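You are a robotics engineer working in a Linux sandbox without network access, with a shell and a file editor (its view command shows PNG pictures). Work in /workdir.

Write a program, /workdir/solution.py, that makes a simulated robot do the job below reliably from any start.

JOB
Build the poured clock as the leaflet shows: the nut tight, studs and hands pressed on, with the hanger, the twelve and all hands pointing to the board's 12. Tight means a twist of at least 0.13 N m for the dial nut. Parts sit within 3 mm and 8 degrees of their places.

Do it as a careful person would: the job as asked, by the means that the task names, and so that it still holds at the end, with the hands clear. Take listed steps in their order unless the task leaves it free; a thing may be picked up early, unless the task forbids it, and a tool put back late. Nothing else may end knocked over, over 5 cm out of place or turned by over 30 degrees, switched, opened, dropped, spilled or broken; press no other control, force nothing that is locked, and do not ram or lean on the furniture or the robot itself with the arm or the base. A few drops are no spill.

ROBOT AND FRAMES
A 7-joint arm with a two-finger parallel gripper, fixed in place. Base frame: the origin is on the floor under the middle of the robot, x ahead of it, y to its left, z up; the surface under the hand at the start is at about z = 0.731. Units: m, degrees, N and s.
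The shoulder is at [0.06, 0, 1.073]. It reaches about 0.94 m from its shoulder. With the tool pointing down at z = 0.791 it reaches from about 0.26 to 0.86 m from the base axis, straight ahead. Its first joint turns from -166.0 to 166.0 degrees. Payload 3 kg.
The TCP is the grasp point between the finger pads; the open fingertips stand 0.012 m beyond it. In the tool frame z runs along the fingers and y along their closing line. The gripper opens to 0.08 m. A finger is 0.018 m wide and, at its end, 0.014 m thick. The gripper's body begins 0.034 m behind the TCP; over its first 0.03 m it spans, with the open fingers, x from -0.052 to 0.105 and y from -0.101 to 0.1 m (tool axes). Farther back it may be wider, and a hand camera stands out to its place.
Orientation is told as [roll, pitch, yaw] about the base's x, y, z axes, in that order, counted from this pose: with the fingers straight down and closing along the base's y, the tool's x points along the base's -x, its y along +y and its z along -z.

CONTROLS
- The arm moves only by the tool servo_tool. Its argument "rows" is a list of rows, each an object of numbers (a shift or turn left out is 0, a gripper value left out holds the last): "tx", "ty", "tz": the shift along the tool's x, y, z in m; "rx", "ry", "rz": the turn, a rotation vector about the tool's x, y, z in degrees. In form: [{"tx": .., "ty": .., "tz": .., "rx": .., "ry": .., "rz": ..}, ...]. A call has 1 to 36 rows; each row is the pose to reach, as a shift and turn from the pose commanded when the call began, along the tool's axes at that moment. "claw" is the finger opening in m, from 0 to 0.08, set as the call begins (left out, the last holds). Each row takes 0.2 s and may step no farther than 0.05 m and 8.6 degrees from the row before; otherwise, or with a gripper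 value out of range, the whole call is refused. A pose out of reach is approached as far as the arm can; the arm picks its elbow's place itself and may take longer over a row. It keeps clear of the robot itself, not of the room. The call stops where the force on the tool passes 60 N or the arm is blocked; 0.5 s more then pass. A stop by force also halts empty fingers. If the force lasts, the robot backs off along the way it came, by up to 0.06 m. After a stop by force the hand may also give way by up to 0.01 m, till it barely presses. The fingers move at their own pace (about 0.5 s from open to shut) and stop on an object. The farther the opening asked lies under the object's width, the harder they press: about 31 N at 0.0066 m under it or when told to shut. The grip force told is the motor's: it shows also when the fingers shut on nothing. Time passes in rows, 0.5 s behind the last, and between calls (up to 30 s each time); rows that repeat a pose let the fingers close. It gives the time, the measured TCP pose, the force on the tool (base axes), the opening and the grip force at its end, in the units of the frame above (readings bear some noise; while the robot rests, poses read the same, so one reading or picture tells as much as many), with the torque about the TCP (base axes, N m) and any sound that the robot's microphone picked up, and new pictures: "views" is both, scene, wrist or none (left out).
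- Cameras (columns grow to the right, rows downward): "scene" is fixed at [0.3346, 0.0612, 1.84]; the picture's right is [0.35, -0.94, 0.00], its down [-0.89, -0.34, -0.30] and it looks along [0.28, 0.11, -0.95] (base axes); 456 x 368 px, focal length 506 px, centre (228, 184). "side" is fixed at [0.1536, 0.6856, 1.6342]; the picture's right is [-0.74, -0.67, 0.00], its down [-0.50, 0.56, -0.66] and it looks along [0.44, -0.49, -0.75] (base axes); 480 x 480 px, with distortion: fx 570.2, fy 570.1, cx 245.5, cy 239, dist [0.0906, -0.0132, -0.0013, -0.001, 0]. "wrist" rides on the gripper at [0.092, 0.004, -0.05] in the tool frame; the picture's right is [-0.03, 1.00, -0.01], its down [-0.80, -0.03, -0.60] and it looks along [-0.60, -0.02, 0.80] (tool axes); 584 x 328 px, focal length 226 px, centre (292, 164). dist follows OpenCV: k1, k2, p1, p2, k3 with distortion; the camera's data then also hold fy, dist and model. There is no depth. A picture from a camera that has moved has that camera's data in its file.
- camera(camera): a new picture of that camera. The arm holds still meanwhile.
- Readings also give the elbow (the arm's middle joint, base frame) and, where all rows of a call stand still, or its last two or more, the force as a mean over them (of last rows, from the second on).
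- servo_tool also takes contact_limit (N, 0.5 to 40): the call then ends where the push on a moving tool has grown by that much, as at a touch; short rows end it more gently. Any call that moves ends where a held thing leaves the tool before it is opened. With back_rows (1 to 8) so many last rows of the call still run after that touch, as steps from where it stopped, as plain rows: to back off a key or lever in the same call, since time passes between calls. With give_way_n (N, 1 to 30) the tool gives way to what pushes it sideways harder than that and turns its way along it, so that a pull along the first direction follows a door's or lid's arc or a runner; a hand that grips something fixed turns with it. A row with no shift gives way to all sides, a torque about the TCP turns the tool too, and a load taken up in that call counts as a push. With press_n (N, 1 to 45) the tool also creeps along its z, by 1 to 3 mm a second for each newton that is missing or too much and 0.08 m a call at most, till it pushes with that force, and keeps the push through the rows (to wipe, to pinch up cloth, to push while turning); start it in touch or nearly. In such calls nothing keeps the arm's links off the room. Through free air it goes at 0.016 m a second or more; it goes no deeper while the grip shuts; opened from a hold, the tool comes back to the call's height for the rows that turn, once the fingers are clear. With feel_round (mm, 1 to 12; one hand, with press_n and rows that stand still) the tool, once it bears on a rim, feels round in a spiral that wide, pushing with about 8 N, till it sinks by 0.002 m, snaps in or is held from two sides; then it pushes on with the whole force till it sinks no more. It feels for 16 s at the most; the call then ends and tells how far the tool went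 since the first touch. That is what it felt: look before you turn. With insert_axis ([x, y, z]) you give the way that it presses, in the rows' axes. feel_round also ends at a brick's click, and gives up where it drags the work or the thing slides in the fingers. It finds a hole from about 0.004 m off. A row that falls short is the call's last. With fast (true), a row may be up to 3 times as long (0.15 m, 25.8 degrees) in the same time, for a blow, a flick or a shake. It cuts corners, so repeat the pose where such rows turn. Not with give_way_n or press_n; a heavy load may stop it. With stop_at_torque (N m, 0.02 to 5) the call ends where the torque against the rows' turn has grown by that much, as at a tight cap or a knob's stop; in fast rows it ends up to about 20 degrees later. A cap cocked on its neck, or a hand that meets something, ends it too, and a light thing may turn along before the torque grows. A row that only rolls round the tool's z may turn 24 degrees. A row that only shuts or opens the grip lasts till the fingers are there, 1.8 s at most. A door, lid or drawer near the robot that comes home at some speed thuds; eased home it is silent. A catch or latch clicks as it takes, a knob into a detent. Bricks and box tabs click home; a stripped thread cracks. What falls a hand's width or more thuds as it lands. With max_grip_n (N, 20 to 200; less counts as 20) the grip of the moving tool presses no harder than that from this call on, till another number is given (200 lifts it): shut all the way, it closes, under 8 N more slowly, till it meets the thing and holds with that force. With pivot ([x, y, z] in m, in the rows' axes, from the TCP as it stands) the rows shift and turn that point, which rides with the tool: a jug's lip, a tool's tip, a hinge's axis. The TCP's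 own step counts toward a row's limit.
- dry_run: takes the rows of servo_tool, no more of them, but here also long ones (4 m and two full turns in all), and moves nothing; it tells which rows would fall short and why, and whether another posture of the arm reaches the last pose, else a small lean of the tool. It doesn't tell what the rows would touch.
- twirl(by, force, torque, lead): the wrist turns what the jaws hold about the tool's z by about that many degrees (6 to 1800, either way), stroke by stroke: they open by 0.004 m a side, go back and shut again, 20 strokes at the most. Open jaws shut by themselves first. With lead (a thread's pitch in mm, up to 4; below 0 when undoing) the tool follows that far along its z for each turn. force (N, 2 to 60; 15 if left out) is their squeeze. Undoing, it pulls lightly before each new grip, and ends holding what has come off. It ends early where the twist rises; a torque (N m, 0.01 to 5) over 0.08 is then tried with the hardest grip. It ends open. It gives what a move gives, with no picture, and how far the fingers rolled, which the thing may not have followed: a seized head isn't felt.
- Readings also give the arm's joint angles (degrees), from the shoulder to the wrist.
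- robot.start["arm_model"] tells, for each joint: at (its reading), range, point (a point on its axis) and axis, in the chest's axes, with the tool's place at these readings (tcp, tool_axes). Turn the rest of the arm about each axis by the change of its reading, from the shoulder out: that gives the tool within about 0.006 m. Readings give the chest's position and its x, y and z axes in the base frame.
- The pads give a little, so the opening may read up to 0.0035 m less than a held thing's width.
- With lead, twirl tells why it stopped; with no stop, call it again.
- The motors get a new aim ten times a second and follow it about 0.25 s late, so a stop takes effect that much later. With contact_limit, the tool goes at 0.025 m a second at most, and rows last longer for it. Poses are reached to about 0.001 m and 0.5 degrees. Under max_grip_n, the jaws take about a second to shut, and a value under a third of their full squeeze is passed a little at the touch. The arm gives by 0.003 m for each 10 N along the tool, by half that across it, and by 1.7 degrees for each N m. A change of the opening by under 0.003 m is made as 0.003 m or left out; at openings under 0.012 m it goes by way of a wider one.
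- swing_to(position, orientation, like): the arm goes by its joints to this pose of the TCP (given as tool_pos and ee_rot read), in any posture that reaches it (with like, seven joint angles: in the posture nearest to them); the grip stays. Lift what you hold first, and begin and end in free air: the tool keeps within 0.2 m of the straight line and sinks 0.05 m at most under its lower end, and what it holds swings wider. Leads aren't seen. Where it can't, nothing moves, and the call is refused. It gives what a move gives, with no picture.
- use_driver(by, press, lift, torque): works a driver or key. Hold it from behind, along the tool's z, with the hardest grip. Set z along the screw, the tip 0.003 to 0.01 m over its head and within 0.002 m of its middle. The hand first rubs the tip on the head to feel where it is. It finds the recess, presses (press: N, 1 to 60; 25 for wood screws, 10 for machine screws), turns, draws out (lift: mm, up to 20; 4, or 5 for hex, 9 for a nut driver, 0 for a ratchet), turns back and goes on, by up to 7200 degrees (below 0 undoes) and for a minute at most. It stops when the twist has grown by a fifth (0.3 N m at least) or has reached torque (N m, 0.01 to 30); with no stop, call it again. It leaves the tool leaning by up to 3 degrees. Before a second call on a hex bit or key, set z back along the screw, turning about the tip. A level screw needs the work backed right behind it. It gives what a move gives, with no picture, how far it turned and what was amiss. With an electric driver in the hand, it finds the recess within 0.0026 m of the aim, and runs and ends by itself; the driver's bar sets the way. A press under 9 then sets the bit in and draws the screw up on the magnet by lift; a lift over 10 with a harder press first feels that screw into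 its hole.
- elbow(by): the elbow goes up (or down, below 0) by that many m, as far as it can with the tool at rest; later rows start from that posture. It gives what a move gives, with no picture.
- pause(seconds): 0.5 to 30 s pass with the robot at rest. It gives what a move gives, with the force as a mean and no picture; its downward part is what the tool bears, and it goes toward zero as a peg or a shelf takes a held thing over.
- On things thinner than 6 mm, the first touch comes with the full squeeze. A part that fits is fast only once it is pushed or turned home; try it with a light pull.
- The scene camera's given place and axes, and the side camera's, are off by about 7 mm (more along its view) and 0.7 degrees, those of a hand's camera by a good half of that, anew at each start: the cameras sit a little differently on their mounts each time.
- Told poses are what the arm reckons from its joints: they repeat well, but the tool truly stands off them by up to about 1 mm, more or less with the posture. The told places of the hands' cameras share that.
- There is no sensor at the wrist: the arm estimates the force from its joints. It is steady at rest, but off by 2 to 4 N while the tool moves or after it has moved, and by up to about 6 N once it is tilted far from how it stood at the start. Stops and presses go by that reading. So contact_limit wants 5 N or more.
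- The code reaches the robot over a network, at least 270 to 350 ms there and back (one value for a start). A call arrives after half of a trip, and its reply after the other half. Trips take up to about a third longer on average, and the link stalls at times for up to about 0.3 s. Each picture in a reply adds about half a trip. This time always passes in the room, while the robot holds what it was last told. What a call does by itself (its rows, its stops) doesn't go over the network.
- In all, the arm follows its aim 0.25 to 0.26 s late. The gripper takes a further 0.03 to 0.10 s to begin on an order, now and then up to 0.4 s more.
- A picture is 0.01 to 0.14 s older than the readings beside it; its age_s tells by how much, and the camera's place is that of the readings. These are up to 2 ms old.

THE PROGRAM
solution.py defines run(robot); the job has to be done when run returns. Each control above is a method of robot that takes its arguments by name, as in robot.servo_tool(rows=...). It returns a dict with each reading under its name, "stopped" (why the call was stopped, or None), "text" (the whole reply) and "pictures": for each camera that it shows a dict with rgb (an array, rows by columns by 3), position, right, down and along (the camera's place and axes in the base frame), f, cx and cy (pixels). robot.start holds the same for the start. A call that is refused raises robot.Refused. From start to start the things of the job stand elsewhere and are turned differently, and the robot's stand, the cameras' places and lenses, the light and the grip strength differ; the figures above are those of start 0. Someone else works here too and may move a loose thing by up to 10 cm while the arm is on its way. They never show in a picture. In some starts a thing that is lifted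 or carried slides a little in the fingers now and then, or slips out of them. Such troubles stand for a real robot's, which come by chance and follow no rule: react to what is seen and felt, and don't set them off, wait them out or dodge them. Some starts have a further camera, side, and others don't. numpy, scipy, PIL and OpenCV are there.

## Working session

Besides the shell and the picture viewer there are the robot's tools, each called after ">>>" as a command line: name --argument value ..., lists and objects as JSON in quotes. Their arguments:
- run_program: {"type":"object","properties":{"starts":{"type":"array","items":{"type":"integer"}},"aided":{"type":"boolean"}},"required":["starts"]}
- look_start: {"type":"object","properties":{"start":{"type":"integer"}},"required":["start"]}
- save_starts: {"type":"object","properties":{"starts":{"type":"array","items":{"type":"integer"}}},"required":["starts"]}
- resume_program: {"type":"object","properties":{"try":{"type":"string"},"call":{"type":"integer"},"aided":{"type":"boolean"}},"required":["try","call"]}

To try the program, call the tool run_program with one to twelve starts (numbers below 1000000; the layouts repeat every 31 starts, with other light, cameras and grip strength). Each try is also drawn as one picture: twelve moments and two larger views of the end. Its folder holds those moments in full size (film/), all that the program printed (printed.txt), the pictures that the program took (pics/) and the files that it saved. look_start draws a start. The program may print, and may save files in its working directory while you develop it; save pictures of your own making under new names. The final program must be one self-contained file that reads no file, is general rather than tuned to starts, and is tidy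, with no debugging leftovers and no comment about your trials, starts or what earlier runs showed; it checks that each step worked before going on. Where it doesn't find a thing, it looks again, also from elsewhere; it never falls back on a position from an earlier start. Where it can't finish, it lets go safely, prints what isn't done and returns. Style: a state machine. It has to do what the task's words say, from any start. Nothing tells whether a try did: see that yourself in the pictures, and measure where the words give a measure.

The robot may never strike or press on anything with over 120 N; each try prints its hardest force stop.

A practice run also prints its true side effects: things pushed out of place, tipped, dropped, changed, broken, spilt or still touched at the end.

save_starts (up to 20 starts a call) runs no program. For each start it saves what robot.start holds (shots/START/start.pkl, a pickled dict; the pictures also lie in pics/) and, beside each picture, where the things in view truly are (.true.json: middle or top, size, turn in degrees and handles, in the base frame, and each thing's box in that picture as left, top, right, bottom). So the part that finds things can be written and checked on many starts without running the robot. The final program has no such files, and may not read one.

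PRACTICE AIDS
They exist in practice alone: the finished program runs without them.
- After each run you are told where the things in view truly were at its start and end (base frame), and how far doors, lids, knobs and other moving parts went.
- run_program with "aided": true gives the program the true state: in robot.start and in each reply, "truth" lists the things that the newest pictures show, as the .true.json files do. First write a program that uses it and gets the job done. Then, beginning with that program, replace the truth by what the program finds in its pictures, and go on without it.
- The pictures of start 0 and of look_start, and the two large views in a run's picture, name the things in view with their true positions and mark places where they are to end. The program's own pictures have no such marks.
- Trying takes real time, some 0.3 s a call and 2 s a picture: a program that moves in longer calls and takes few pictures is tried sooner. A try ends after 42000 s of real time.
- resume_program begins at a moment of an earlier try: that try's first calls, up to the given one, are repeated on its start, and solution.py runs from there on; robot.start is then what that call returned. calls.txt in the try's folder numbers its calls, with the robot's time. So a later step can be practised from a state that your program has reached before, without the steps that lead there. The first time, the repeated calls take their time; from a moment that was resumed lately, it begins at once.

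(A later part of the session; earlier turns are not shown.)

```bash
cd /workdir/src; wc -l *; cat 20_kit.py 80_job.py 85_states.py
```

```text
  149 10_geometry.py
  211 20_kit.py
  190 30_vision.py
  181 40_arm.py
   54 45_room.py
   80 50_calibrate.py
  265 60_bench.py
   89 70_face.py
   29 75_nut.py
  200 80_job.py
  410 85_states.py
 1858 total

# ---------------------------------------------------------------- the kit's drawing

TABLE_Z, MOVEMENT_TOP, POST_TOP, SHAFT_TIP = -16.0, 66.4, 70.4, 104.0
POSTS = [np.array([x, y]) for x in (52.0, -52.0) for y in (52.0, -52.0)]
STAND, STAND_RADIUS, STAND_TOP = np.array([31.0, -270.0]), 36.0, 55.8
FACE_RADIUS, FACE_THICKNESS, STUD_CIRCLE, TWELVE_LABEL = 90.0, 6.0, 71.0, 46.0
FACE_TOP = POST_TOP + FACE_THICKNESS
THREAD_TOP, THREAD_PITCH, STUD_PIN = 83.6, 1.0, 5.0
ASKEW, TOLERANCE = 3.0, 8.0  # a part that points further off is put right; the job allows the second
SHAFT_SECTIONS = [(4.0, MOVEMENT_TOP, THREAD_TOP), (2.8, THREAD_TOP, 91.7), (1.8, 91.7, 99), (1.1, 99, SHAFT_TIP)]


def nest_shape(eye):
    edges = [chain([(35, 35), (-35, 35), (-35, -35), (35, -35)], 58.8, 7),
             chain([(25.1, 0), (14, 5.2), (14, -5.2), (25.1, 0)], MOVEMENT_TOP, 2.5)]
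    for post in POSTS:
        edges += [arc([*post, POST_TOP], 5.9, 16), flanks(post, 5.9, 30, 70, eye, 5)]
    return np.vstack(edges)


def board_shape(eye):
    return np.vstack([rectangle(-190, 150, -430, 430, 0, 16), rectangle(-146, -124, -340, -160, 12, 7),
                      rectangle(-28, 28, -28, 28, MOVEMENT_TOP, 6),
                      *[arc([*post, POST_TOP], 6, 6) for post in POSTS]])


def shaft_shape(foot):
    """The shaft's sides above the height foot."""
    bare = [(radius, max(low, foot), high) for radius, low, high in SHAFT_SECTIONS if high > foot + 1]
    return lambda eye: np.vstack([flanks(np.zeros(2), radius, low, high, eye, int(high - low) + 1)
                                  for radius, low, high in bare])


def ring_shape(radius, bore, height):
    def shape(eye):
        near = bearing(eye)
        edges = [arc([0, 0, height], radius, 22, near + 180, 180), arc([0, 0, 0], radius, 22, near, 180),
                 arc([0, 0, height], bore, 10, near, 180)]
        if height > 4:
            edges += [flanks(np.zeros(2), radius, 0, height, eye, 3),
                      arc([0, 0, height], bore, 10, near + 180, 180)]
        return np.vstack(edges)
    return shape


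def stud_shape(eye):
    near = bearing(eye)
    return np.vstack([arc([0, 0, 10.8], 4.8, 8, near + 180, 110), arc([0, 0, 0], 6, 12, near, 180),
                      arc([0, 0, 9.6], 6, 2, near + 105, 30), arc([0, 0, 9.6], 6, 2, near - 105, 30),
                      flanks(np.zeros(2), 6, 0, 9.6, eye, 5)])


def bare_stud_shape(eye):
    """A stud with its pin, from any side."""
    near, axis = bearing(eye), np.zeros(2)
    pin = np.vstack([arc([0, 0, -5], 1.4, 3, near + 180 * (eye[2] < -5), 150), flanks(axis, 1.4, -5, -1, eye, 3)])
    if eye[2] > 0:
        through = pin[:, :2] + (eye[:2] - pin[:, :2]) * -pin[:, 2:3] / (eye[2] - pin[:, 2:3])
        pin[np.linalg.norm(through, axis=1) < 5.7, :3] = np.nan
    return np.vstack([arc([0, 0, 10.2], 5, 10, near + 180 * (eye[2] > 10), 150), flanks(axis, 5.7, 0, 9.6, eye, 5),
                      arc([0, 0, 0], 5.7, 10, near + 180 * (eye[2] < 0), 170), pin])


def hanger_shape(eye):
    edges = [rectangle(-12, 31, -12, 12, 1.5, 2.5), arc([0, 0, 1.5], 4.5, 16)]
    tab = chain([(31, 12), (50, 12), (50, -12), (31, -12)], -14, 3)
    through = tab[:, :3] + (eye - tab[:, :3]) * (15.5 / max(eye[2] + 14, 16))
    hidden = (through[:, 0] < 32) & (np.abs(through[:, 1]) < 13)
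    tab[hidden, :3] = np.nan
    return np.vstack(edges + [tab])


def hand_shape(hub, hub_top, half_width, tip, bore):
    """A hand from above or from below. Without a bore it has a cap, with a blind hole under it."""
    def shape(eye):
        above = eye[2] > 0
        blade = 2.7 if above else 0.4
        tail = blade * np.clip(0.5 + (eye[0] + 18) / 20, 0, 1)
        edges = [arc([0, 0, hub_top], hub, 26, bearing(eye) + 180 * above, 220 if above else 170),
                 chain([(hub + 4, half_width), (tip - 10, half_width), (tip, 0),
                        (tip - 10, -half_width), (hub + 4, -half_width)], blade, 2.5),
                 line([-18, half_width, tail], [-18, -half_width, tail], 5)]
        edges += [line([-hub - 2, y, blade], [-18, y, blade], 4) for y in (half_width, -half_width)]
        if bore or not above:
            edges.append(arc([0, 0, hub_top * above], bore or 2, 14))
        return np.vstack(edges)
    return shape


def face_shape(eye):
    near, top = bearing(eye), FACE_THICKNESS
    outside = length(eye[:2]) > FACE_RADIUS
    label = arc([0, 0, 0], 1, 30) * [15.1, 18.2, 0, 15.1 / 17, 18.2 / 17, 0] + [TWELVE_LABEL, 0, top, 0, 0, 0]
    span = 2 * np.degrees(np.arccos(FACE_RADIUS / length(eye[:2]))) if outside else 0.0
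    rim = arc([0, 0, top], FACE_RADIUS - 0.2, 60, near)
    rim[np.abs(np.linspace(-177, 177, 60)) < span / 2, 2] = 0
    rings = [arc(turn_z(hour * 30) @ [STUD_CIRCLE, 0, top], 6.1, 12) for hour in (0, 3, 6, 9)]
    return np.vstack([rim, label, *rings])


def finger_shape(opening):
    """The edges of both pads that face the hand camera, in the tool's frame."""
    edges = []
    for side in (1, -1):
        inner, seam, outer = (side * (opening / 2 + y) for y in (1.5, 9.4, 14.35))
        edges += [line([8.7, inner, 10], [8.7, seam, 10], 8), line([8.7, seam, 10], [8.7, seam, -5.5], 12),
                  line([8.7, outer, 10], [8.7, outer, -5.5], 8), line([-8.4, inner, -5.5], [-8.4, seam, -5.5], 8)]
    return np.vstack(edges)


@dataclass(eq=False)
class Kind:
    """A kind of part. Its frame has the origin under its hole, x the way it points."""
    shape: object
    colour: str
    patches: list       # points of its top that show its colour
    discs: list         # (x, radius) of discs that cover it
    rests: list         # (x, y) of the board's rests for it
    rest_z: float
    height: float
    width: float        # between the jaws
    grips: list         # (x, z) at which the fingertips can take it, the surest first
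    pointed: bool = False
    attitudes: tuple = (Pose(),)  # the ways in which it may come to lie when it is dropped
    likeness: float = 0.5         # the score that tells it from its empty seat
    point: float = 0.0            # for a hand, the x of its point

    @property
    def thin(self):
        return self.height < 3

    def tipped(self, attitude):
        """How it looks when it lies in the attitude."""
        return replace(self, shape=lambda eye: placed(self.shape(attitude.inverse()(eye)), attitude),
                       patches=attitude(self.patches))


def pitched(angle, x=0.0, z=0.0):
    return Pose([x, 0, z], turn([0, angle, 0]))


def round_patches(radius, z):
    return list(arc([0, 0, z], radius, 10)[:, :3])


def hand_kind(hub, hub_top, half_width, tip, bore, colour, rests):
    on_its_back = [pitched(dip, z=hub_top) @ Pose(R=turn([180, 0, 0])) for dip in (4, 13, -6)]
    on_edge = [pitched(4, z=hub) @ Pose(R=turn([roll, 0, 0])) for roll in (90, -90)]
    return Kind(hand_shape(hub, hub_top, half_width, tip, bore), colour,
                [(x, 0, 2.7) for x in (-15, -12, *np.linspace(14, tip - 8, 8))],
                [(0, hub), *[(x, half_width + 1) for x in np.arange(-14, tip, 7)]],
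                rests, 14.1, hub_top, 2 * hub, [(0, 1.5)], True,
                (*map(pitched, (0, 8, -8, 16, -16)), *on_its_back, *on_edge), point=tip)


PEGS = [(-20, 160), (-20, 220), (-95, 160)]
HAND_RESTS = [(-112, 280), (18, 280), (-52, 350)]
HANGER = Kind(hanger_shape, "steel", [(x, y, 1.5) for x in (-8, 8, 17, 26) for y in (-8, 8)],
              [(0, 15), (19, 15), (38, 15)], [(72, 160)], 26.3, 1.5, 24,
              [(10, -2), (3, -2), (20, -2), (-4, -2), (14, 0.4)], True, (pitched(-20, z=4), pitched(0)))
RUBBER = Kind(ring_shape(12, 4.5, 2.4), "black", round_patches(8.5, 2.4), [(0, 12)],
              PEGS, 16, 2.4, 24, [(0, -2), (0, 0.4)], likeness=0.46)
FACE = Kind(face_shape, "teal", round_patches(80, 6) + round_patches(22, 6), [(0, FACE_RADIUS)],
            [tuple(STAND)], STAND_TOP, FACE_THICKNESS, FACE_THICKNESS, [], True)
BRASS = Kind(ring_shape(10, 4.5, 1.6), "brass", round_patches(7.5, 1.6), [(0, 10)],
             PEGS[1:] + PEGS[:1], 16, 1.6, 20, [(0, -2), (0, 0.4)])
NUT = Kind(ring_shape(9, 4.5, 6.4), "brass", round_patches(7, 6.4), [(0, 9)],
           PEGS[::-1], 12, 6.4, 18, [(0, 0.5)], likeness=0.68)
STUD = Kind(stud_shape, "brass", round_patches(3, 10.8), [(0, 6)],
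            [(-135, -179.5 - 47 * i) for i in range(4)], 12, 10.8, 12, [(0, 2.5)], likeness=0.6)
BARE_STUD = replace(STUD, shape=bare_stud_shape, pointed=True,
                    patches=[(0, 0, 5), (0, 3, 2), (0, -3, 2), (0, 3, 8), (0, -3, 8), (0, 0, -2.5), (0, 0, -4)],
                    attitudes=(pitched(180, z=10.8), pitched(0, z=5),
                               *[Pose(R=turn_z(yaw)) @ fallen for fallen in (pitched(-90, 5, 6), pitched(-46, 3.7, 4.3))
                                 for yaw in (0, 180)]))
HOUR = hand_kind(7.7, 6.2, 5, 46, 4.1, "white", HAND_RESTS)
MINUTE = hand_kind(6.8, 6.2, 4, 74, 3.3, "white", HAND_RESTS[1:] + HAND_RESTS[:1])
SECOND = hand_kind(5.5, 8.2, 2, 77.5, 0, "red", HAND_RESTS[::-1])
LOOKALIKES = {BRASS: [NUT], HOUR: [MINUTE]}  # what may lie on a part's rest in its place


@dataclass(eq=False)
class Step:
    """A step of the leaflet."""
    name: str
    kind: Kind
    seat_z: float       # the part's underside when it is home
    fixing: str         # the state that follows once the part has been lowered
    hour: int = 0       # for a stud, its place on the face
    lead: float = 0.0   # how far ahead of the 12 it is set, as the nut drags it back

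    @property
    def loose_kind(self):
        return BARE_STUD if self.kind is STUD else self.kind

    @property
    def rests(self):
        first = self.hour // 3 % 4
        return self.kind.rests[first:] + self.kind.rests[:first]


LEAFLET = [Step("hanger", HANGER, MOVEMENT_TOP, "let go", lead=1.2),
           Step("rubber washer", RUBBER, 68.0, "let go"),
           Step("face", FACE, POST_TOP, "let go"),
           Step("brass washer", BRASS, FACE_TOP, "let go"),
           Step("dial nut", NUT, 77.6, "run nut down"),
           *[Step(f"stud at {hour}", STUD, FACE_TOP, "press stud", hour) for hour in (12, 6, 3, 9)],
           Step("hour hand", HOUR, 86.0, "press hand"),
           Step("minute hand", MINUTE, 92.8, "press hand"),
           Step("second hand", SECOND, 100.0, "press hand")]


# ---------------------------------------------------------------- what the states share

class Job:
    """What is known about the work so far."""

    def __init__(self, robot):
        self.robot, self.arm = robot, Arm(robot)
        self.bench = None
        self.cameras = {}           # the true places of the fixed cameras
        self.face = None            # the face's pose once it is on the shaft
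        self.to_do = list(LEAFLET)
        self.flaws = []             # what is amiss with parts that are fitted and cannot be changed
        self.begin_step()

    def begin_step(self):
        self.visits = Counter()     # how often each state has run for this step
        self.part = None            # where its part was last seen lying
        self.view = None            # the view in which it was seen
        self.take = None            # the tool's pose when it took the part
        self.hold = None            # the part's pose in the tool's frame while it is held
        self.mishap = None          # where it last left the jaws, away from its seat
        self.put = None             # the tool's pose for putting it on its seat
        self.heading = None         # the direction in which the hand takes, and then lays, the face
        self.lead = FACE_DRAG       # how far ahead the face is set before the nut is tightened
        self.fast = False           # whether it has snapped home or come tight

    @property
    def step(self):
        return self.to_do[0]

    @property
    def board(self):
        return self.bench.board

    def seat(self):
        if self.step.kind is STUD:
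            hole = turn_z(-30 * self.step.hour) @ [STUD_CIRCLE, 0, FACE_THICKNESS]
            return self.face @ Pose(hole * self.board.size)
        return self.board.place(0, 0, self.step.seat_z, self.step.lead)

    def take_last_stud(self):
        """Goes on with the last stud's hole instead: the hand can reach it from the side."""
        first, solids = self.step, self.bench.solids
        last = max((step for step in self.to_do if step.kind is STUD), key=LEAFLET.index)
        self.to_do.sort(key=lambda step: (step is not last, LEAFLET.index(step)))
        solids[first], solids[last] = solids[last], solids[first]

    def askew(self, pose):
        """How far a part points away from the board's 12."""
        return wrap(pose.yaw - self.board.pose.yaw)

    def gripping(self):
        kind = self.step.kind
        return self.arm.holds(kind.width * self.board.size) and (kind is RUBBER or self.arm.reply["grip_force"] > 1)

    def close_on_part(self, on_the_ground):
        """A hard grip would fold the rubber washer, and ride up over any thin part that lies on the ground."""
        arm, kind = self.arm, self.step.kind
        if kind is RUBBER:
            arm.pinch(kind.width * self.board.size, 0.7)
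        elif kind.thin and on_the_ground:
            arm.move(arm.aim.raised(-1.5))
            arm.pinch(kind.width * self.board.size, 10)
        else:
            arm.shut(kind.width * self.board.size)

    def turn_on_shaft(self, angle):
        shaft = Pose(self.board.pose.p)
        self.arm.go(shaft @ Pose(R=turn_z(angle)) @ shaft.inverse() @ self.arm.aim)

    def release(self, rise):
        self.arm.jaws(self.step.kind.width + 8)
        self.hold = None
        self.arm.go(self.arm.aim.raised(rise), pace=15)

    def empty_hand(self):
        """Puts what the jaws still hold back where it was taken, and draws the open hand away."""
        arm, kind = self.arm, self.step.kind
        if self.hold is not None and self.gripping() and not self.fast:
            self.bench.travel(self.bench.above(self.take), pace=20)
            arm.sink(self.take.p[2])
        self.hold = None
        if kind is FACE:
            arm.open_wide()
        else:
            arm.jaws(max(arm.opening, kind.width) + 8)
        arm.move(arm.within_reach(arm.aim.shifted(-35 * arm.aim.R[:, 2])), pace=10)
        arm.move(arm.within_reach(arm.aim.raised(max(self.board.at(0, 0, TRAVEL_Z)[2] + 40 - arm.aim.p[2], 0))))

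    def fixed_views(self):
        for name, camera in self.cameras.items():
            view = View(self.robot.camera(camera=name)["pictures"][name])
            view.camera = camera
            yield view

    def sight_board(self):
        """Follows the board, by the fixed cameras, if it has been pushed over the table."""
        board, views = self.board, list(self.fixed_views())
        if views:
            _, seen = search(views, board_shape, board.pose, board.size, 110, 3, np.arange(-15, 15.1, 0.5))[0]
< truncated lines 326-465 >
...  return "check"
        return "turn face" if kind is FACE else "grip"
    raise Trouble("it is nowhere to be seen")


def grip(job):
    """Takes a second look from just above the part, then closes the jaws on it."""
    if job.step.kind is STUD and job.part.tilt > 25:
        job.take_last_stud()
    arm, bench, step, kind = job.arm, job.bench, job.step, job.step.kind
    poses = bench.grasp(step, job.part, job.seat())
    if poses is None:
        return "lay out"
    take, job.put = poses
    bench.travel(bench.above(take))
    shift = job.second_look()
    job.take, job.part = take.shifted(shift), job.part.shifted(shift)
    arm.jaws(kind.width + 12)
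    arm.settle(job.take.raised(kind.height + 3))
    lies_flat = kind.thin and bench.room(take.raised(-1), kind.width, step) < 0
    if arm.sink(job.take.p[2] - 4 * lies_flat, touch=6):
        arm.trim(job.take.p[2])
    elif arm.pose.p[2] > job.take.p[2] + 2:
        raise Trouble("the fingers met something on their way down")
    job.close_on_part(lies_flat)
    if not job.gripping():
        raise Trouble("the jaws did not close on it")
    if not kind.pointed and job.part.tilt < 25:
        job.part = Pose(job.part.p, turn_z(take.yaw))
    job.hold = arm.pose.inverse() @ job.part
    trace("hold", job.hold.p, arm.opening - kind.width * job.board.size, arm.reply["grip_force"])
    job.hold.p[1] = 0
    return "straighten" if length(job.part.p - job.seat().p) < 3 else "carry"


def lay_out(job):
    """Brings a part that cannot be gripped for fitting, as it lies, to where it can."""
    arm, bench, kind = job.arm, job.bench, job.step.kind
    poses = bench.clearing_move(job.step, job.part, job.seat())
    if poses is None:
        return "drag out"
    take, put = poses
    before = take.shifted(-20 * take.R[:, 2])
    arm.jaws(kind.width + 18)
    bench.travel(before.raised(3), pace=25)
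    arm.move(take.raised(-3 * kind.thin), pace=3, contact_limit=6)
    job.close_on_part(True)
    arm.go(take.raised(3), before.raised(3), pace=5)
    if arm.opening < 3:
        raise Trouble("the jaws did not close on it")
    bench.travel(put.raised(20), pace=30)
    arm.sink(put.p[2], touch=6)
    job.part, job.mishap = put @ take.inverse() @ job.part, put.p
    arm.jaws(kind.width + 18)
    arm.go(put.shifted(-45 * put.R[:, 2]), pace=10)
    return "find"


def drag_out(job):
    """Drags a part that lies where the jaws have no room into the open, under the shut fingertips."""
    arm = job.arm
    on_top, shift = job.bench.dragging_move(job.step, job.part)
    arm.jaws(0)
    job.bench.travel(on_top.raised(5), pace=25)
    arm.sink(on_top.p[2] - 4, touch=6)
    arm.move(arm.aim.raised(-1.2), arm.aim.raised(-1.2).shifted(shift), pace=4, contact_limit=20)
    arm.go(arm.aim.raised(5), arm.aim.raised(5).shifted(-45 * on_top.R[:, 2]), pace=15)
    job.part = job.part.shifted(shift)
    job.mishap = job.part.p
    return "find"


def carry(job):
    """Brings the part over its seat, and makes sure that it is still in the jaws as it was."""
    arm, kind, seat = job.arm, job.step.kind, job.seat()
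    above = 12 if kind is STUD else job.board.at(0, 0, SHAFT_TIP + 6)[2] - seat.p[2]

    def onto_seat():
        axes = seat.R @ job.hold.R.T if kind.pointed else job.put.R
        return Pose(seat.p - axes @ job.hold.p, axes)

    arm.go(arm.aim.raised(25), pace=10)
    job.bench.travel(onto_seat().raised(above + 10))
    if not job.gripping():
        raise Trouble("it has slipped out of the jaws")
    if kind is not RUBBER:
        job.see_in_hand()
    job.put = onto_seat()
    arm.settle(job.put.raised(above))
    arm.sounds = ""
    return "lower"


# ---------------------------------------------------------------- states: fitting

def lower(job):
    """Lowers the part over the shaft or into its hole, and feels round where it catches on an edge."""
    arm, step = job.arm, job.step
    home = job.put.p[2] + (THREAD_TOP - step.seat_z) * job.board.size * (step.kind is NUT)
    if step.fixing == "let go":
        home += job.seat().p[2] + 0.7 - job.put(finger_points(arm.opening))[:, 2].min()
    play = 1.5 if step.kind in (HOUR, MINUTE) else 3
    for attempt in range(5):
        arm.sink(home - 0.5 * (step.fixing != "let go"), touch=6)
        trace("lowered", arm.pose.p - job.put.p, arm.pose.p[2] - home, arm.force, arm.sounds)
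        if arm.pose.p[2] < home + (3.5 if attempt else 2.5) or "snap" in arm.sounds:
            return step.fixing
        if step.kind.point and not attempt:
            continue  # feeling round may roll a hand's hub in the jaws, and a second try often gets it on
        if step.kind is not STUD or arm.pose.p[2] < home + STUD_PIN + 2.5:
            arm.follow([arm.aim] * 2, press_n=7, feel_round=play, insert_axis=list(map(float, -UP @ arm.aim.R)))
            trace("felt", arm.pose.p - job.put.p, arm.stopped)
    raise Trouble("it does not go down on its seat")


def run_nut_down(job):
    """Spins the nut down the thread until it is just short of the washer."""
    height = job.board.local(job.part.p)[2] if job.hold is None else THREAD_TOP
    job.hold, lead = None, THREAD_PITCH / job.board.size / 360
    while height > NUT_SHORT + 0.05:
        angle = min(STROKE, (height - NUT_SHORT) / lead)
        if not turn_nut(job.bench, angle, height):
            raise Trouble(f"a stroke was {job.arm.stopped}")
        height -= angle * lead
    job.release(45)
    return "aim face"


def aim_face(job):
    """Sets the face, while it is still loose, as far ahead of the 12 as tightening drags it back.
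    The hanger under it turns along in part, so a long turn is cut somewhat short."""
    for _ in range(3):
        job.sight_clock()
        if not job.visits["slacken"]:
            job.lead = np.clip(5.5 + job.askew(job.face) / 2, -0.5, job.lead)
        miss = job.lead - job.askew(job.face)
        if abs(miss) < 1.5:
            break
        twist_face(job.bench, job.face, miss, 3.5)
    return "tighten"


def tighten(job):
    """Turns the nut until the twist has stopped three strokes in a row, and gives it a last nip."""
    stops = 0
    for stroke in range(12):
        stops = 0 if turn_nut(job.bench, STROKE, stop_at_torque=TIGHT if stroke < 7 else 0.8 * TIGHT) else stops + 1
        trace("stroke", stops, round(bearing(job.board.pose.p - job.arm.shoulder) + 185 - job.arm.posture(job.arm.pose)[1]))
        if stops == 3:
            turn_nut(job.bench, NIP)
            job.fast = True
            return "let go"
    raise Trouble("it does not come tight")


def slacken(job):
    """Frees the face again when tightening has left it askew."""
    job.fast, job.lead = False, np.clip(job.lead - job.askew(job.face) / 2, 0, 7)
    for _ in range(2):
        turn_nut(job.bench, -200)
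    job.release(45)
    return "aim face"


def press_stud(job):
    """The studs stand outside the posts, so one finger presses while the other keeps the face from tipping."""
    arm, head = job.arm, job.seat()(UP * (STUD.height + 1) * job.board.size)
    if job.hold is not None:
        job.release(20)
    arm.jaws(80)
    tool = job.bench.straddle(job.step, head)
    job.bench.travel(tool.raised(12))
    arm.settle(tool.raised(2))
    job.fast = arm.push_home(52, 2.5, head + (tool.p - head) * 0.25 / job.visits["press stud"])
    arm.go(tool.raised(45))
    return "check"


def press_hand(job):
    """A hand that has snapped on cannot be turned any more, so it is seen and aimed again before the push."""
    for _ in range(0 if "snap" in job.arm.sounds else 3):
        askew = job.askew_in_hand()
        if abs(askew) < ASKEW:
            break
        job.turn_on_shaft(-askew)
    job.fast = job.arm.push_home(48, 1.5)
    return "let go"


def press_down(job):
    """Pushes a part that has stayed high on the shaft down, with a fingertip on either side of the shaft."""
    arm, board, top = job.arm, job.board, job.step.seat_z + job.step.kind.height
    width = max([2 * radius for radius, _, high in SHAFT_SECTIONS if high > top], default=0)
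    over = board.tool(0, 0, SHAFT_TIP + 24)
    job.bench.travel(over.raised(10))
    arm.jaws(width + 2.5)
    arm.settle(over)
    arm.sink(board.at(0, 0, top)[2] + FINGERTIP + 1, touch=6)
    if job.step.fixing == "press hand":
        job.fast = arm.push_home(53, 2)
    arm.go(over.raised(10), pace=15)
    return "check"


def straighten(job):
    """Turns a part that sits loose and askew on the shaft towards the 12."""
    job.hold = None
    job.turn_on_shaft(job.step.lead - job.askew(job.part))
    return "let go"


def let_go(job):
    job.release(45)
    return "check"


def check(job):
    """Sees whether the part sits on its seat as it should, and if not, chooses the remedy."""
    step, kind = job.step, job.step.kind
    if not job.see_on_seat():
        hanging = kind in (HANGER, RUBBER, BRASS) and job.visits["press down"] < job.visits["lower"]
        return "press down" if hanging else "find"
    if kind is NUT:
        if job.part.p[2] > job.seat().p[2] + 1.5:
            return "run nut down"
        if not job.fast:
            return "aim face"
        allowed = min(ASKEW + 1.5 + job.visits["slacken"] / 2, TOLERANCE - 1.5)
        return "slacken" if abs(job.askew(job.face)) > allowed else "next step"
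    askew = abs(job.askew(job.part) - step.lead) if kind.pointed and kind is not FACE else 0
    if askew > ASKEW and not job.fast and job.visits["straighten"] < 3:
        return "grip"
    if step.fixing != "let go" and not job.fast:
        remedy = "press stud" if kind is STUD else "press down"
        if job.visits[remedy] < 5:
            return remedy
        job.flaws.append(f"{step.name} (not heard to snap home)")
    if askew > TOLERANCE:
        job.flaws.append(f"{step.name} ({askew:.0f} degrees off the 12)")
    return "next step"


def next_step(job):
    job.bench.note(job.step, job.seat())
    print(f"{job.to_do.pop(0).name}: fitted")
    job.begin_step()
    return "find" if job.to_do else "finish"


# ---------------------------------------------------------------- states: the face

def turn_face(job):
    """Turns the face, keeping it in the middle of its stand, until it can be taken and laid with the twelve ahead."""
    pairs = face_headings(job.bench, job.step, job.part)
    turns = [wrap(take - lay + FACE_DRAG - job.askew(job.part)) for take, lay in pairs]
    for (take, _), angle in zip(pairs, turns):
        if abs(angle) <= 1:
            job.heading = take
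            return "grip face"
    to_middle = (job.board.at(*STAND, 0) - job.part.p) * [1, 1, 0]
    twist_face(job.bench, job.part, turns[0], 9, 1.5 * to_middle)
    return "find"


def grip_face(job):
    arm = job.arm
    over, before, job.take = taking_poses(job.board, job.part, job.heading)
    arm.go(arm.within_reach(arm.aim.raised(40)), over.raised(75), over, pace=30, claw=0.08)
    arm.go(before, job.take, pace=5, contact_limit=10)
    arm.jaws(0)
    if not 0.4 < arm.opening / FACE_THICKNESS < 2.5:
        raise Trouble("the jaws did not close on its rim")
    job.heading += FACE_DRAG - job.askew(job.part)
    leaning, (holding, _, _) = laying_poses(job.board, job.heading)
    job.hold = holding.inverse() @ leaning
    return "carry face"


def carry_face(job):
    """Brings the face over the shaft and sees how it sits in the jaws, swinging it into sight if need be."""
    arm, shaft = job.arm, Pose(job.board.pose.p)
    leaning, (holding, _, _) = laying_poses(job.board, job.heading)
    arm.go(job.take.raised(20), pace=5)
    arm.go(job.take.raised(90), pace=15)
    arm.go(holding.raised(70), holding.raised(28), pace=20)
    for swing in (35, 70):
        if not job.gripping() or job.see_face_in_hand():
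            break
        shown = shaft @ Pose(UP * 70, turn_z(swing)) @ shaft.inverse() @ holding
        arm.go(arm.aim.raised(shown.p[2] - arm.aim.p[2]), shown, pace=20)
    else:
        job.see_face_in_hand()
    if not job.gripping():
        raise Trouble("it has slipped out of the jaws")
    better = job.heading + leaning.yaw - (holding @ job.hold).yaw
    if all(job.bench.room(pose, 80, job.step) >= 0 for pose in laying_poses(job.board, better)[1]):
        job.heading = better
    return "lay face"


def lay_face(job):
    """Threads the face over the shaft, leans it on the far posts and lets its near side down."""
    arm = job.arm
    leaning, (holding, down, away) = laying_poses(job.board, job.heading)
    holding = holding.shifted(leaning.p - holding(job.hold.p))
    arm.go(holding.raised(arm.aim.p[2] - holding.p[2]), holding.raised(28), pace=20)
    arm.settle(holding.raised(19))
    arm.sink(holding.p[2])
    trace("face down", arm.pose.p - holding.p, arm.force)
    if arm.pose.p[2] > holding.p[2] + 9:
        raise Trouble("its hole does not go over the shaft")
    job.face, job.hold = job.seat(), None
    arm.open_wide()
    arm.go(down, pace=3)
    arm.go(away, pace=8)
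    arm.go(away.raised(80))
    return "check"


# ---------------------------------------------------------------- states: setbacks and the end

def recover(job):
    """Frees the hand and takes the step up again from wherever its part turns out to be."""
    if job.bench is None:
        return "survey"
    holding = job.hold is not None or "left the tool" in job.arm.stopped
    if holding:
        job.mishap = job.arm.pose.p
    job.empty_hand()
    job.sight_board()
    over_seat = holding and length((job.mishap - job.seat().p)[:2]) < 25
    return "check" if over_seat or job.visits["lower"] or job.visits["lay face"] else "find"


def finish(job):
    """Lets go, lifts the hand clear and tells what is left to do."""
    arm = job.arm
    with suppress(Trouble, job.robot.Refused):
        if job.to_do and job.bench is not None:
            job.empty_hand()
    with suppress(job.robot.Refused):
        arm.move(arm.within_reach(arm.aim.raised(100)), claw=0.06)
    undone = job.flaws + [step.name for step in job.to_do]
    print("Not done: " + ", ".join(undone) if undone else "The clock is built.")
    return None


STATES = {state.__name__.replace("_", " "): state for state in (
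    survey, find, grip, lay_out, drag_out, carry, lower, let_go, check, next_step,
    turn_face, grip_face, carry_face, lay_face,
    run_nut_down, aim_face, tighten, slacken,
    press_stud, press_hand, press_down, straighten, recover, finish)}
PATIENCE = 10  # how often a state may run for one step


def run(robot):
    job, state = Job(robot), "survey"
    job, state = trace.resume(job, state)
    while state:
        job.visits[state] += 1
        if job.visits[state] > PATIENCE:
            state = "finish"
        trace(job, state)
        try:
            state = STATES[state](job)
        except (Trouble, robot.Refused) as trouble:
            print(f"{job.step.name}, {state}: {trouble}")
            trace("TROUBLE", state, trouble)
            state = "recover"
```

```bash
cd /workdir/src; sed -n 98,200p 80_job.py; sed -n 1,60p 85_states.py
```

```text
    def sight_board(self):
        """Follows the board, by the fixed cameras, if it has been pushed over the table."""
        board, views = self.board, list(self.fixed_views())
        if views:
            _, seen = search(views, board_shape, board.pose, board.size, 110, 3, np.arange(-15, 15.1, 0.5))[0]
            seen, quality = refine(views, board_shape, seen, board.size, [3, 3, 0, 0, 0, 0.5], (3, 2, 1.5))
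            trace("board now", quality, board.local(seen.p), self.askew(seen))
            if quality > 0.4 and (length(seen.p - board.pose.p) > 4 or abs(self.askew(seen)) > 0.6):
                board.pose = seen
                self.sight_clock()

    def sight_clock(self, swing=0):
        """Looks at the clock from two sides, new ones after a setback, and updates the places of shaft and face."""
        board, size, first = self.board, self.board.size, swing + 20 * (self.visits["recover"] % 3)
        views = [self.bench.look_at(board.at(0, 0, FACE_TOP), heading, 15, 75) for heading in (first, first + 90)]
        if self.face is None:
            shape, guess, yaws = nest_shape, board.pose, [0]
        else:
            shape, guess, yaws = face_shape, board.place(0, 0, POST_TOP), ALL_YAWS
        _, seen = search(views, shape, guess, size, 14, 1, yaws)[0]
        seen, quality = refine(views, shape, seen, size, [3, 3, 0.2, 0, 0, 3])
        shaft, shaft_quality = refine(views, shaft_shape(min(self.step.seat_z + self.step.kind.height, 93)),
                                      board.pose.shifted((seen.p - board.pose.p) * [1, 1, 0]), size,
                                      [0.5, 0.5, 0, 0, 0, 0], (2, 1.5, 1.5))
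        trace("sight", quality, board.local(seen.p)[:2], self.askew(seen), shaft_quality, board.local(shaft.p)[:2])
        if quality < 0.55:
            raise Trouble("the clock does not look as it should")
        if self.face is None:
            board.pose = Pose(shaft.p, seen.R)
        else:
            board.pose, self.face = shaft, seen
        return views

    def see_on_seat(self):
        """Whether the part shows on its seat. A glint can blur it, so a no is confirmed from elsewhere."""
        kind, size = self.step.kind, self.board.size
        yaws, heights = ALL_YAWS if kind.pointed else [0], range(7) if kind is NUT else [0]
        for swing in (0, -45):
            views = self.sight_clock(swing)
            score, part = best_match(search(views, kind.shape, self.seat().raised(height), size, 1.4, 0.7, yaws,
                                            kind.colour, kind.patches)[0] for height in heights)
            part, quality = refine(views, kind.shape, part, size, [1, 1, 2, 0, 0, 5 * kind.pointed])
            trace("check", score, quality, part.p - self.seat().p, self.askew(part))
            if score > kind.likeness - 0.1 * self.fast and quality > 0.5:
                self.part, self.view = part.raised(max(self.seat().p[2] - part.p[2], 0)), views[0]
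                return True
        return False

    def second_look(self):
        """Makes sure that the part still lies where it was seen; gives the small correction to its place."""
        kind = self.step.kind if self.part.tilt < 25 else self.step.loose_kind
        shape, size, view = kind.tipped(Pose(R=self.part.R)).shape, self.board.size, self.arm.look()
        seen, _ = refine([self.view, view], shape, Pose(self.part.p), size,
                         [3, 3, 0.3, 0, 0, 5 * self.step.kind.pointed])
        _, quality = refine([view], shape, seen, size, [0.3, 0.3, 0, 0, 0, 0], (2,))
        trace("before grip", quality, seen.p - self.part.p)
        if quality < 0.45 or length(seen.p - self.part.p) > 2:
            raise Trouble("it is no longer where it was")
        return seen.p - self.part.p

    def see_in_hand(self):
        """Corrects the hold if the hand camera shows that the part has slid, tipped or turned in the jaws."""
        kind, size, view = self.step.kind, self.board.size, self.arm.look()
        expected = view.tool @ self.hold

        def fitted(guess, sway):
            return refine([view], kind.shape, guess, size, [3, 0.5, sway / 6, 0, sway, 5 * kind.pointed], (5, 4, 3, 2))

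        seen, quality = fitted(expected, 0)
        trace("in hand", quality, (expected.inverse() @ seen).p[0], (expected.inverse() @ seen).yaw)
        if quality < 0.7:
            tips, yaws = (range(-16, 17, 8), np.arange(-24, 25, 2)) if kind.pointed else ([0], [0])
            guesses = [search([view], kind.shape, expected @ pitched(tip), size, (reach, 0), 0.5, yaws,
                              kind.colour, kind.patches)[0][1] for tip in tips for reach in (0, 8)]
            seen, quality = max((fitted(guess, 6 * kind.pointed) for guess in guesses), key=lambda match: match[1])
            trace("in hand again", quality, (expected.inverse() @ seen).p, turn_vector((expected.inverse() @ seen).R))
            if quality < 0.78:
                return
        slide = expected.inverse() @ seen
        change = np.r_[slide.p, turn_vector(slide.R)]
        noise = [1.8, np.inf, np.inf, np.inf, 3, np.inf if kind is HANGER else 1]
        self.hold = self.hold.nudged(change * (np.abs(change) > noise))

    def askew_in_hand(self):
        """How far the part in the jaws is seen to point away from the 12; 0 if it does not show well."""
        kind, size, view = self.step.kind, self.board.size, self.arm.look()
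        _, seen = search([view], kind.shape, view.tool @ self.hold, size, 3, 0.6, np.arange(-39, 40, 1.5),
                         kind.colour, kind.patches)[0]
        seen, quality = refine([view], kind.shape, seen, size, [2, 1, 0.5, 0, 0, 3])
        trace("askew in hand", quality, self.askew(seen))
        return self.askew(seen) if quality > 0.6 else 0.0

    def see_face_in_hand(self):
        """Corrects the hold by the fixed cameras; False if the arm hides the face from all of them."""
        for view in self.fixed_views():
            _, seen = search([view], face_shape, self.arm.pose @ self.hold, self.board.size, 20, 1,
                             np.arange(-16, 17, 2.0))[0]
            seen, quality = refine([view], face_shape, seen, self.board.size, [4, 4, 0, 0, 0, 3], (2, 2, 1.5))
            trace("face in hand", quality, ((self.arm.pose @ self.hold).inverse() @ seen).p, self.askew(seen))
            if quality > 0.55:
                self.hold = self.arm.pose.inverse() @ seen
                return True
        return False


# ---------------------------------------------------------------- states: finding and fetching

def survey(job):
    """Finds the board. Each further attempt moves the arm elsewhere and asks every camera."""
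    arm, pictures = job.arm, job.robot.start["pictures"]
    attempt = job.visits["survey"] - 1
    if attempt:
        aside = (55, -55, 0)[attempt % 3]
        arm.go(Pose(arm.shoulder + turn_z(aside) @ [400, 0, 40], tool_axes(aside)))
        pictures = {name: job.robot.camera(camera=name)["pictures"][name] for name in pictures}
    score, board = best_match(spot_board(View(pictures[name]), arm.shoulder[2] - SHOULDER_OVER_TABLE)
                              for name in (pictures if attempt else ["scene"]))
    trace("board", score)
    if score < 0.35:
        raise Trouble("the work board is not in sight")
    job.bench = Bench(arm, calibrate_on_board(arm, board))
    job.cameras = fixed_cameras(pictures, job.board)
    trace(job)
    return "find"


def find(job):
    """Looks where the part was last seen, on the rests for it and everywhere else; the rests last if it fell."""
    bench, step, kind = job.bench, job.step, job.step.kind

    def last_seen():
        was = job.part
        if was is not None and kind is STUD and was.tilt < 25:
            sighting = bench.examine(kind, was)
            yield sighting if sighting and length(sighting[0].p - was.p) < 2 else None
        if was is not None:
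            yield bench.examine_stray(step, was)

    on_rests = (bench.examine(kind, job.board.place(*rest, kind.rest_z)) for rest in step.rests)
    elsewhere = (bench.examine_stray(step, spot) for spot in bench.likely_spots(step, job.mishap))
    searches = (last_seen(), elsewhere, on_rests) if job.mishap is not None else (last_seen(), on_rests, elsewhere)
    for job.part, job.view in (sighting for sightings in searches for sighting in sightings if sighting):
        bench.note_found(step, job.part, job.to_do[1:])
        if length(job.part.p - job.seat().p) < 3:
            return "check"
        return "turn face" if kind is FACE else "grip"
    raise Trouble("it is nowhere to be seen")


def grip(job):
    """Takes a second look from just above the part, then closes the jaws on it."""
    if job.step.kind is STUD and job.part.tilt > 25:
        job.take_last_stud()
    arm, bench, step, kind = job.arm, job.bench, job.step, job.step.kind
    poses = bench.grasp(step, job.part, job.seat())
    if poses is None:
        return "lay out"
    take, job.put = poses
    bench.travel(bench.above(take))
    shift = job.second_look()
    job.take, job.part = take.shifted(shift), job.part.shifted(shift)
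    arm.jaws(kind.width + 12)
    arm.settle(job.take.raised(kind.height + 3))
```

```bash
cd /workdir/src; cat 60_bench.py
```

```text
# ---------------------------------------------------------------- working at the board

TRAVEL_Z = 145.0
CLEAR_SPOT = (-167.0, -133.0)   # the hand has room there at nearly any heading
TOPPLING_SPOT = (-160.0, 80.0)  # and here it has room to lie level
ALL_YAWS = np.arange(-180, 180, 3.0)
ALL_HEADINGS = np.array(sorted(range(-165, 181, 15), key=abs))


def at_ground(point, heading, lean):
    """The tool with its fingertips just above the ground, on either side of the point."""
    axes = tool_axes(heading, lean)
    tool = Pose(point - axes @ [5 * np.sign(lean), 0, FINGERTIP], axes)
    return tool.raised(point[2] + 1 - tool(finger_points(0))[:, 2].min())


def clearing_ways(board, kind, part):
    """Yields poses for taking a fallen part, each with poses for letting it go so that it comes to lie better.
    A stud on its head is tipped over, a hand on its back is toppled over its point, and one on edge is rolled."""
    overturned, on_its_side = part.tilt > 135, 35 < part.tilt <= 135
    middle = part(np.array([kind.grips[0][0], 0, kind.height / 2]) * board.size)
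    foot = middle - UP * (kind.width if on_its_side else kind.height) / 2 * board.size
    if kind.point and overturned:
        take, axes = at_ground(foot, part.yaw, 20), tool_axes(board.pose.yaw + 90, -83)
        on_point = Pose(board.at(*TOPPLING_SPOT, 0) - axes @ take.inverse()(part([kind.point, 0, 0])), axes)
        yield take, [on_point.raised(height) for height in range(0, 20, 2)]
    leans = [(lean, lean) for lean in ((0, -16) if kind.thin else (0, -16, -32, -40, -48))]
    headings = np.r_[0, 180, 15, -15, 165, 195] + part.yaw if kind.pointed else ALL_HEADINGS + board.pose.yaw
    if kind is STUD and overturned:
        leans = [(-48, 20), (20, -48)]
    for (lean, last_lean), heading in product(leans, headings):
        take = at_ground(foot, heading, lean)
        puts = [at_ground(board.at(*CLEAR_SPOT, 0), heading + swing, last_lean) for swing in ALL_HEADINGS + 60]
        if kind.point and on_its_side:
            roll = Pose(R=turn([-37 * np.sign(take.R[:, 1] @ part.R[:, 2]), 0, 0]))
            puts = [put.raised(26) @ roll for put in puts]
        yield take, puts


class Bench:
    """The arm at the work board. solids holds, for each step, what its part takes up."""

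    def __init__(self, arm, board):
        self.arm, self.board = arm, board
        self.solids = {}
        for step in LEAFLET:
            self.note(step, board.place(*step.rests[0], step.kind.rest_z))

    def note(self, step, part):
        centres = self.board.local(part([(x * self.board.size, 0, 0) for x, _ in step.kind.discs]))
        self.solids[step] = [pillar(centre, radius, centre[2] + step.kind.height, centre[2] - 3)
                             for centre, (_, radius) in zip(centres, step.kind.discs)]

    def note_found(self, step, part, loose):
        """A part on the rest where another loose one was thought to be has changed places with it."""
        here = self.board.local([part.p])
        for other in loose:
            if abs(here[0, 2] - step.kind.rest_z) < 3 and gaps_to(self.solids[other], here)[0] < 16:
                self.note(other, self.board.place(*self.solids[step][0][:2], other.kind.rest_z))
        self.note(step, part)

    def obstacles(self, but):
        return [*FIXTURES, SHAFT, *(solid for step, some in self.solids.items() if step is not but for solid in some)]

    def room(self, tool, opening, but=None):
        """The room that the hand has to spare at this pose, below 0 if it would touch something."""
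        solids = self.obstacles(but)
        fingers = self.board.local(tool(finger_points(opening)))
        spare = min(gaps_to(solids, fingers).min() - 0.3, gaps_to_leaflet(fingers).min())
        if spare < 0:
            return spare
        body = self.board.local(tool(HAND_BODY))
        return min(spare, gaps_to(solids, body).min() - 3, gaps_to_leaflet(body).min() - 5)

    def allows(self, tool, opening, but=None):
        return self.arm.overreach(tool) < -8 and self.arm.twist(tool) < 160 and self.room(tool, opening, but) >= 0

    def clear_way(self, poses):
        return all(self.room(pose, self.arm.opening) > 3 for pose in poses)

    def in_the_open(self, tool):
        """The pose, drawn out from under the face if it cannot be lifted from where it is."""
        outward = turn_z(bearing(tool.p - self.board.pose.p))[:, 0]
        above = self.board.local(tool.p)[2] > MOVEMENT_TOP
        for pose in (tool.shifted(outward * distance) for distance in range(0, 100, 10)):
            if above or self.clear_way(pose.raised(height) for height in range(20, 100, 10)):
                return pose
        return tool

    def travel(self, goal, **options):
        """Up, across and down to the goal; straight there if it is near and the way is free."""
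        arm = self.arm
        direct = arm.between(arm.aim, goal, 12)
        if len(direct) < 10 and self.clear_way(direct):
            return arm.go(goal, **options)
        start, end = self.in_the_open(arm.aim), self.in_the_open(goal)
        for rise in (0, 30, 60):
            level = self.board.at(0, 0, TRAVEL_Z + rise)[2]
            tops = [arm.within_reach(pose.raised(max(level - pose.p[2], 0))) for pose in (start, end)]
            if self.clear_way(arm.between(*tops, 25)):
                break
        return arm.go(start, *tops, end, goal, **options)

    def look_at(self, point, heading, past, height):
        """A view with the fingers past the point and above it, as near to the heading as can be."""
        for rise in (0, 25, 50, 90, 150):
            for swing in ALL_HEADINGS:
                axes = tool_axes(self.board.pose.yaw + heading + swing)
                tool = self.arm.within_reach(Pose(point - axes[:, 0] * past + UP * (height + rise), axes))
                if self.allows(tool, 60):
                    self.travel(tool, claw=0.06)
                    return self.arm.look()
        raise Trouble("there is no place to look from")

    def examine(self, kind, spot):
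        """Takes a close look round the spot; gives the part's pose and the view, or None if it isn't there.
        A faint match counts once it has shown from other sides too."""
        size, top = self.board.size, spot(UP * kind.height)
        for swing, least_score, least_quality in ((0, 0.72, 0.68), (75, 0.62, 0.62), (-75, 0.55, 0.56)):
            if kind is FACE:
                view, reach, step = self.look_at(top, swing - 30, -110, 110), 50, 2
            else:
                view, reach, step = self.look_at(top, swing, 45, 45), (58, 35) if kind.pointed else 22, 1
            score, part = search([view], kind.shape, spot, size, reach, step, ALL_YAWS if kind.pointed else [0],
                                 kind.colour, kind.patches)[0]
            (part, quality), *mistakes = [refine([view], like.shape, part.raised(like.rest_z - kind.rest_z), size,
                                                 [3, 3, 0.2, 0, 0, 5 * kind.pointed])
                                          for like in (kind, *LOOKALIKES.get(kind, ()))]
            trace("examine", score, quality, self.board.local(part.p), wrap(part.yaw - self.board.pose.yaw), *[q for _, q in mistakes])
            if score < 0.45 or any(other > quality + 0.12 for _, other in mistakes):
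                break
            if score > least_score and quality > least_quality:
                return part, view
        return None

    def likely_spots(self, step, near):
        """Looks over the board, onto the clock and under it, from near outwards; yields what is like the part."""
        board, kind = self.board, step.loose_kind
        near = board.at(*step.rests[0], 0) if near is None else near
        tipped = kind.tipped(kind.attitudes[0])
        looks = [((x, y, 0), 0, 10, 230 if kind is FACE else 150) for x in (-170, 30) for y in range(-450, 451, 180)]
        looks += [(turn_z(heading) @ [-70, 0, 0], heading, -70, 62) for heading in (90, 0, -90)]
        looks += [((0, 0, min(step.seat_z, FACE_TOP)), 0, 15, 110)]
        for point, *where in sorted(looks, key=lambda look: length((board.at(*look[0]) - near)[:2])):
            view = self.look_at(board.at(*point), *where)
            matches = search([view], tipped.shape, board.place(*point), board.size, (130, 110), 1.5,
                             ALL_YAWS if step.kind.pointed else [0], kind.colour, tipped.patches)
            trace("likely", np.round(point), *["%.2f@%d,%d" % (s, *board.local(spot.p)[:2]) for s, spot in matches if s > .4 and self.in_sight(spot.p, view, step)])
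            yield from (spot for score, spot in matches if score > 0.55 and self.in_sight(spot.p, view, step))

    def in_sight(self, point, view, step):
        """Whether the step's part, lying at the point, would show in the view rather than something else."""
        others = [solid for other, some in self.solids.items() if other is not step and other.kind is not FACE
                  for solid in some]
        ray = self.board.local(np.linspace(point + UP * (step.kind.height + 2), view.camera.p, 80))
        here = self.board.local([point])
        apart = gaps_to(others, here)[0] > 1 and gaps_to_leaflet(here * [1, 1, 0])[0] > 25
        return apart and gaps_to(self.obstacles(step), ray).min() > 0

    def examine_stray(self, step, spot):
        """Like examine, but from two sides, for a part that may lie at any height and in any attitude."""
        kind, size, here = step.loose_kind, self.board.size, self.board.local(spot.p)
        if kind is FACE:
            return self.examine(kind, spot)
        space, towards = min((length(centre - here[:2]) - radius, bearing(centre - here[:2]))
                             for centre, radius in ((np.zeros(2), FACE_RADIUS), (STAND, STAND_RADIUS)))
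        past, apart = (space - 45, 40) if space < 60 and here[2] < STAND_TOP - 5 else (25, 65)
        views = [self.look_at(spot.p, towards + side * apart, past, 62) for side in (1, -1)]
        yaws = np.arange(0, 180, 15) if kind is BARE_STUD else np.r_[-18:19:3, 162:199:3] if kind.pointed else [0]
        sway = 4 * step.kind.pointed

        def match(attitude):
            tipped = kind.tipped(attitude)
            score, ground = best_match(search(views, tipped.shape, Pose(spot.p + UP * rise, turn_z(spot.yaw)), size,
                                              30, 1.2, yaws, kind.colour, tipped.patches)[0]
                                       for rise in range(-20, 21, 2))
            ground, quality = refine(views, tipped.shape, ground, size, [3, 3, 2, sway, sway, 8 * kind.pointed])
            trace("stray", score, quality, self.board.local(ground.p), wrap(ground.yaw - self.board.pose.yaw), (ground @ attitude).tilt)
            plausible = score > 0.55 and any(self.in_sight(ground.p, view, step) for view in views)
            gap = gaps_to(self.obstacles(step), self.board.local([ground.p]))[0]
            afloat = max(abs(gap) - 1.2, 0) * (kind is BARE_STUD)
            return quality * plausible - 0.08 * afloat, ground.raised(np.clip(-gap, 0, 3)) @ attitude

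        quality, part = best_match(map(match, kind.attitudes))
        return (part, views[0]) if quality > (0.76 if kind.point else 0.65) else None

    def above(self, tool):
        """The tool raised over its part, and over all the rests."""
        return tool.raised(max(25, 47 - self.board.local(tool.p)[2]))

    def can_close(self, tool, step, opening):
        return self.allows(tool, opening, step) and self.allows(tool, step.kind.width * self.board.size - 2, step)

    def grasp(self, step, part, seat):
        """The tool's poses for taking the part and for putting it on its seat, as upright as can be, or None.
        A stud that lies on its side is taken from above, and so put in from beside the face."""
        kind, size, ahead = step.kind, self.board.size, self.board.pose.yaw
        if part.tilt < 60:
            ways = [(*spot, *slant) for spot, *slant in product(kind.grips, range(-32, 33, 4), range(-6, 7, 3))]
            ways.sort(key=lambda way: np.abs(np.subtract(way, (*kind.grips[0], 0, 0))) @ [0.7, 15, 1, 3])
            takes = [0, 180] if kind.pointed or part.tilt > 25 else ALL_HEADINGS + ahead - part.yaw
            takes, puts = sorted(takes, key=lambda heading: abs(wrap(part.yaw + heading - ahead))), ALL_HEADINGS
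        else:
            ways, takes = [(-2, 1.5, -70, 0), (-3.5, 1.5, -80, 0)], [0] * (kind is STUD)
            puts = ALL_HEADINGS + bearing(self.board.local(seat.p))
        for (x, z, lean, roll), heading in product(ways, takes):
            axes = tool_axes(heading, lean) @ turn([roll, 0, 0])
            tip = np.array([x, 0, z]) * size + UP * 7 * abs(np.sin(np.radians(lean)))
            on_part = Pose(tip - axes[:, 2] * FINGERTIP, axes)
            take = part @ on_part
            if self.can_close(take, step, kind.width + 12) and self.allows(self.above(take), 60, step):
                for goal in [seat] if kind.pointed else [Pose(seat.p, turn_z(ahead + put - heading)) for put in puts]:
                    if self.allows((goal @ on_part).raised(7), kind.width + 8, step):
                        trace("grasp", x, z, lean, roll, round(wrap(part.yaw + heading - ahead)), round(wrap(goal.yaw + heading - ahead)))
                        return take, goal @ on_part
        return None

    def clearing_move(self, step, part, seat):
        """The tool's poses for taking the part any which way and for laying it out, or None."""
        opening = step.kind.width + 18
        for take, puts in clearing_ways(self.board, step.kind, part):
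            if self.can_close(take, step, opening) and self.allows(take.raised(3), opening, step):
                puts = [put for put in puts if self.allows(put.raised(1), opening, step)]
                handy = (put for put in puts if self.grasp(step, put @ take.inverse() @ part, seat))
                if puts:
                    trace("clearing", 180 - take.tilt, 180 - puts[0].tilt, self.board.local(puts[0].p))
                    return take, next(handy, puts[0])
        return None

    def dragging_move(self, step, part):
        """The shut fingertips on top of the part, and the shortest shift that brings it where the hand has room."""
        kind, outward = step.kind, bearing(part.p - self.board.pose.p)
        top = part.p + UP * kind.height * self.board.size

        def free(tools):
            return all(self.allows(tool.raised(0.5), 0, step) for tool in tools)

        leaning = [Pose(top, tool_axes(outward + swing, lean)) @ Pose([8, 0, -FINGERTIP])
                   for lean in (-20, -30, -38, -46) for swing in ALL_HEADINGS[:9]]
        leaning = [tool for tool in leaning if free([tool, tool.raised(5)])]
        upright = [Pose(top + UP * FINGERTIP, tool_axes(heading + (part.yaw if kind.pointed else outward)))
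                   for heading in (0, 180)]
        for distance, swing in product(range(30, 200, 20), ALL_HEADINGS[:13]):
            shift = turn_z(outward + swing)[:, 0] * distance
            if any(all(self.can_close(tool.shifted(shift * share), step, kind.width + 18) for share in (0.8, 1))
                   for tool in upright):
                for tool in leaning:
                    if free(tool.shifted(shift * share) for share in np.linspace(0.1, 1, 10)):
                        trace("dragging", distance, swing, tool.tilt)
                        return tool, shift
        raise Trouble("it cannot be reached where it lies")

    def straddle(self, step, head):
        """The open hand with one fingertip on a stud's head and the other just over the far side of the face."""
        inward = bearing(self.board.pose.p - head)
        slope = np.degrees(np.arcsin((head[2] - self.board.at(0, 0, FACE_TOP)[2] - 2.5) / (80 + FINGER_THICKNESS)))
        for swing in (25, -25, 35, -35):
            across = turn_z(inward + swing) @ turn([0, slope, 0])
            tools = [Pose(head + across @ [42, 0, FINGERTIP], across @ tool_axes(side)) for side in (90, -90)]
            for tool in sorted(tools, key=self.arm.twist):
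                if self.allows(tool.raised(2), 80, step):
                    return tool
        raise Trouble("there is no room to press it")
```

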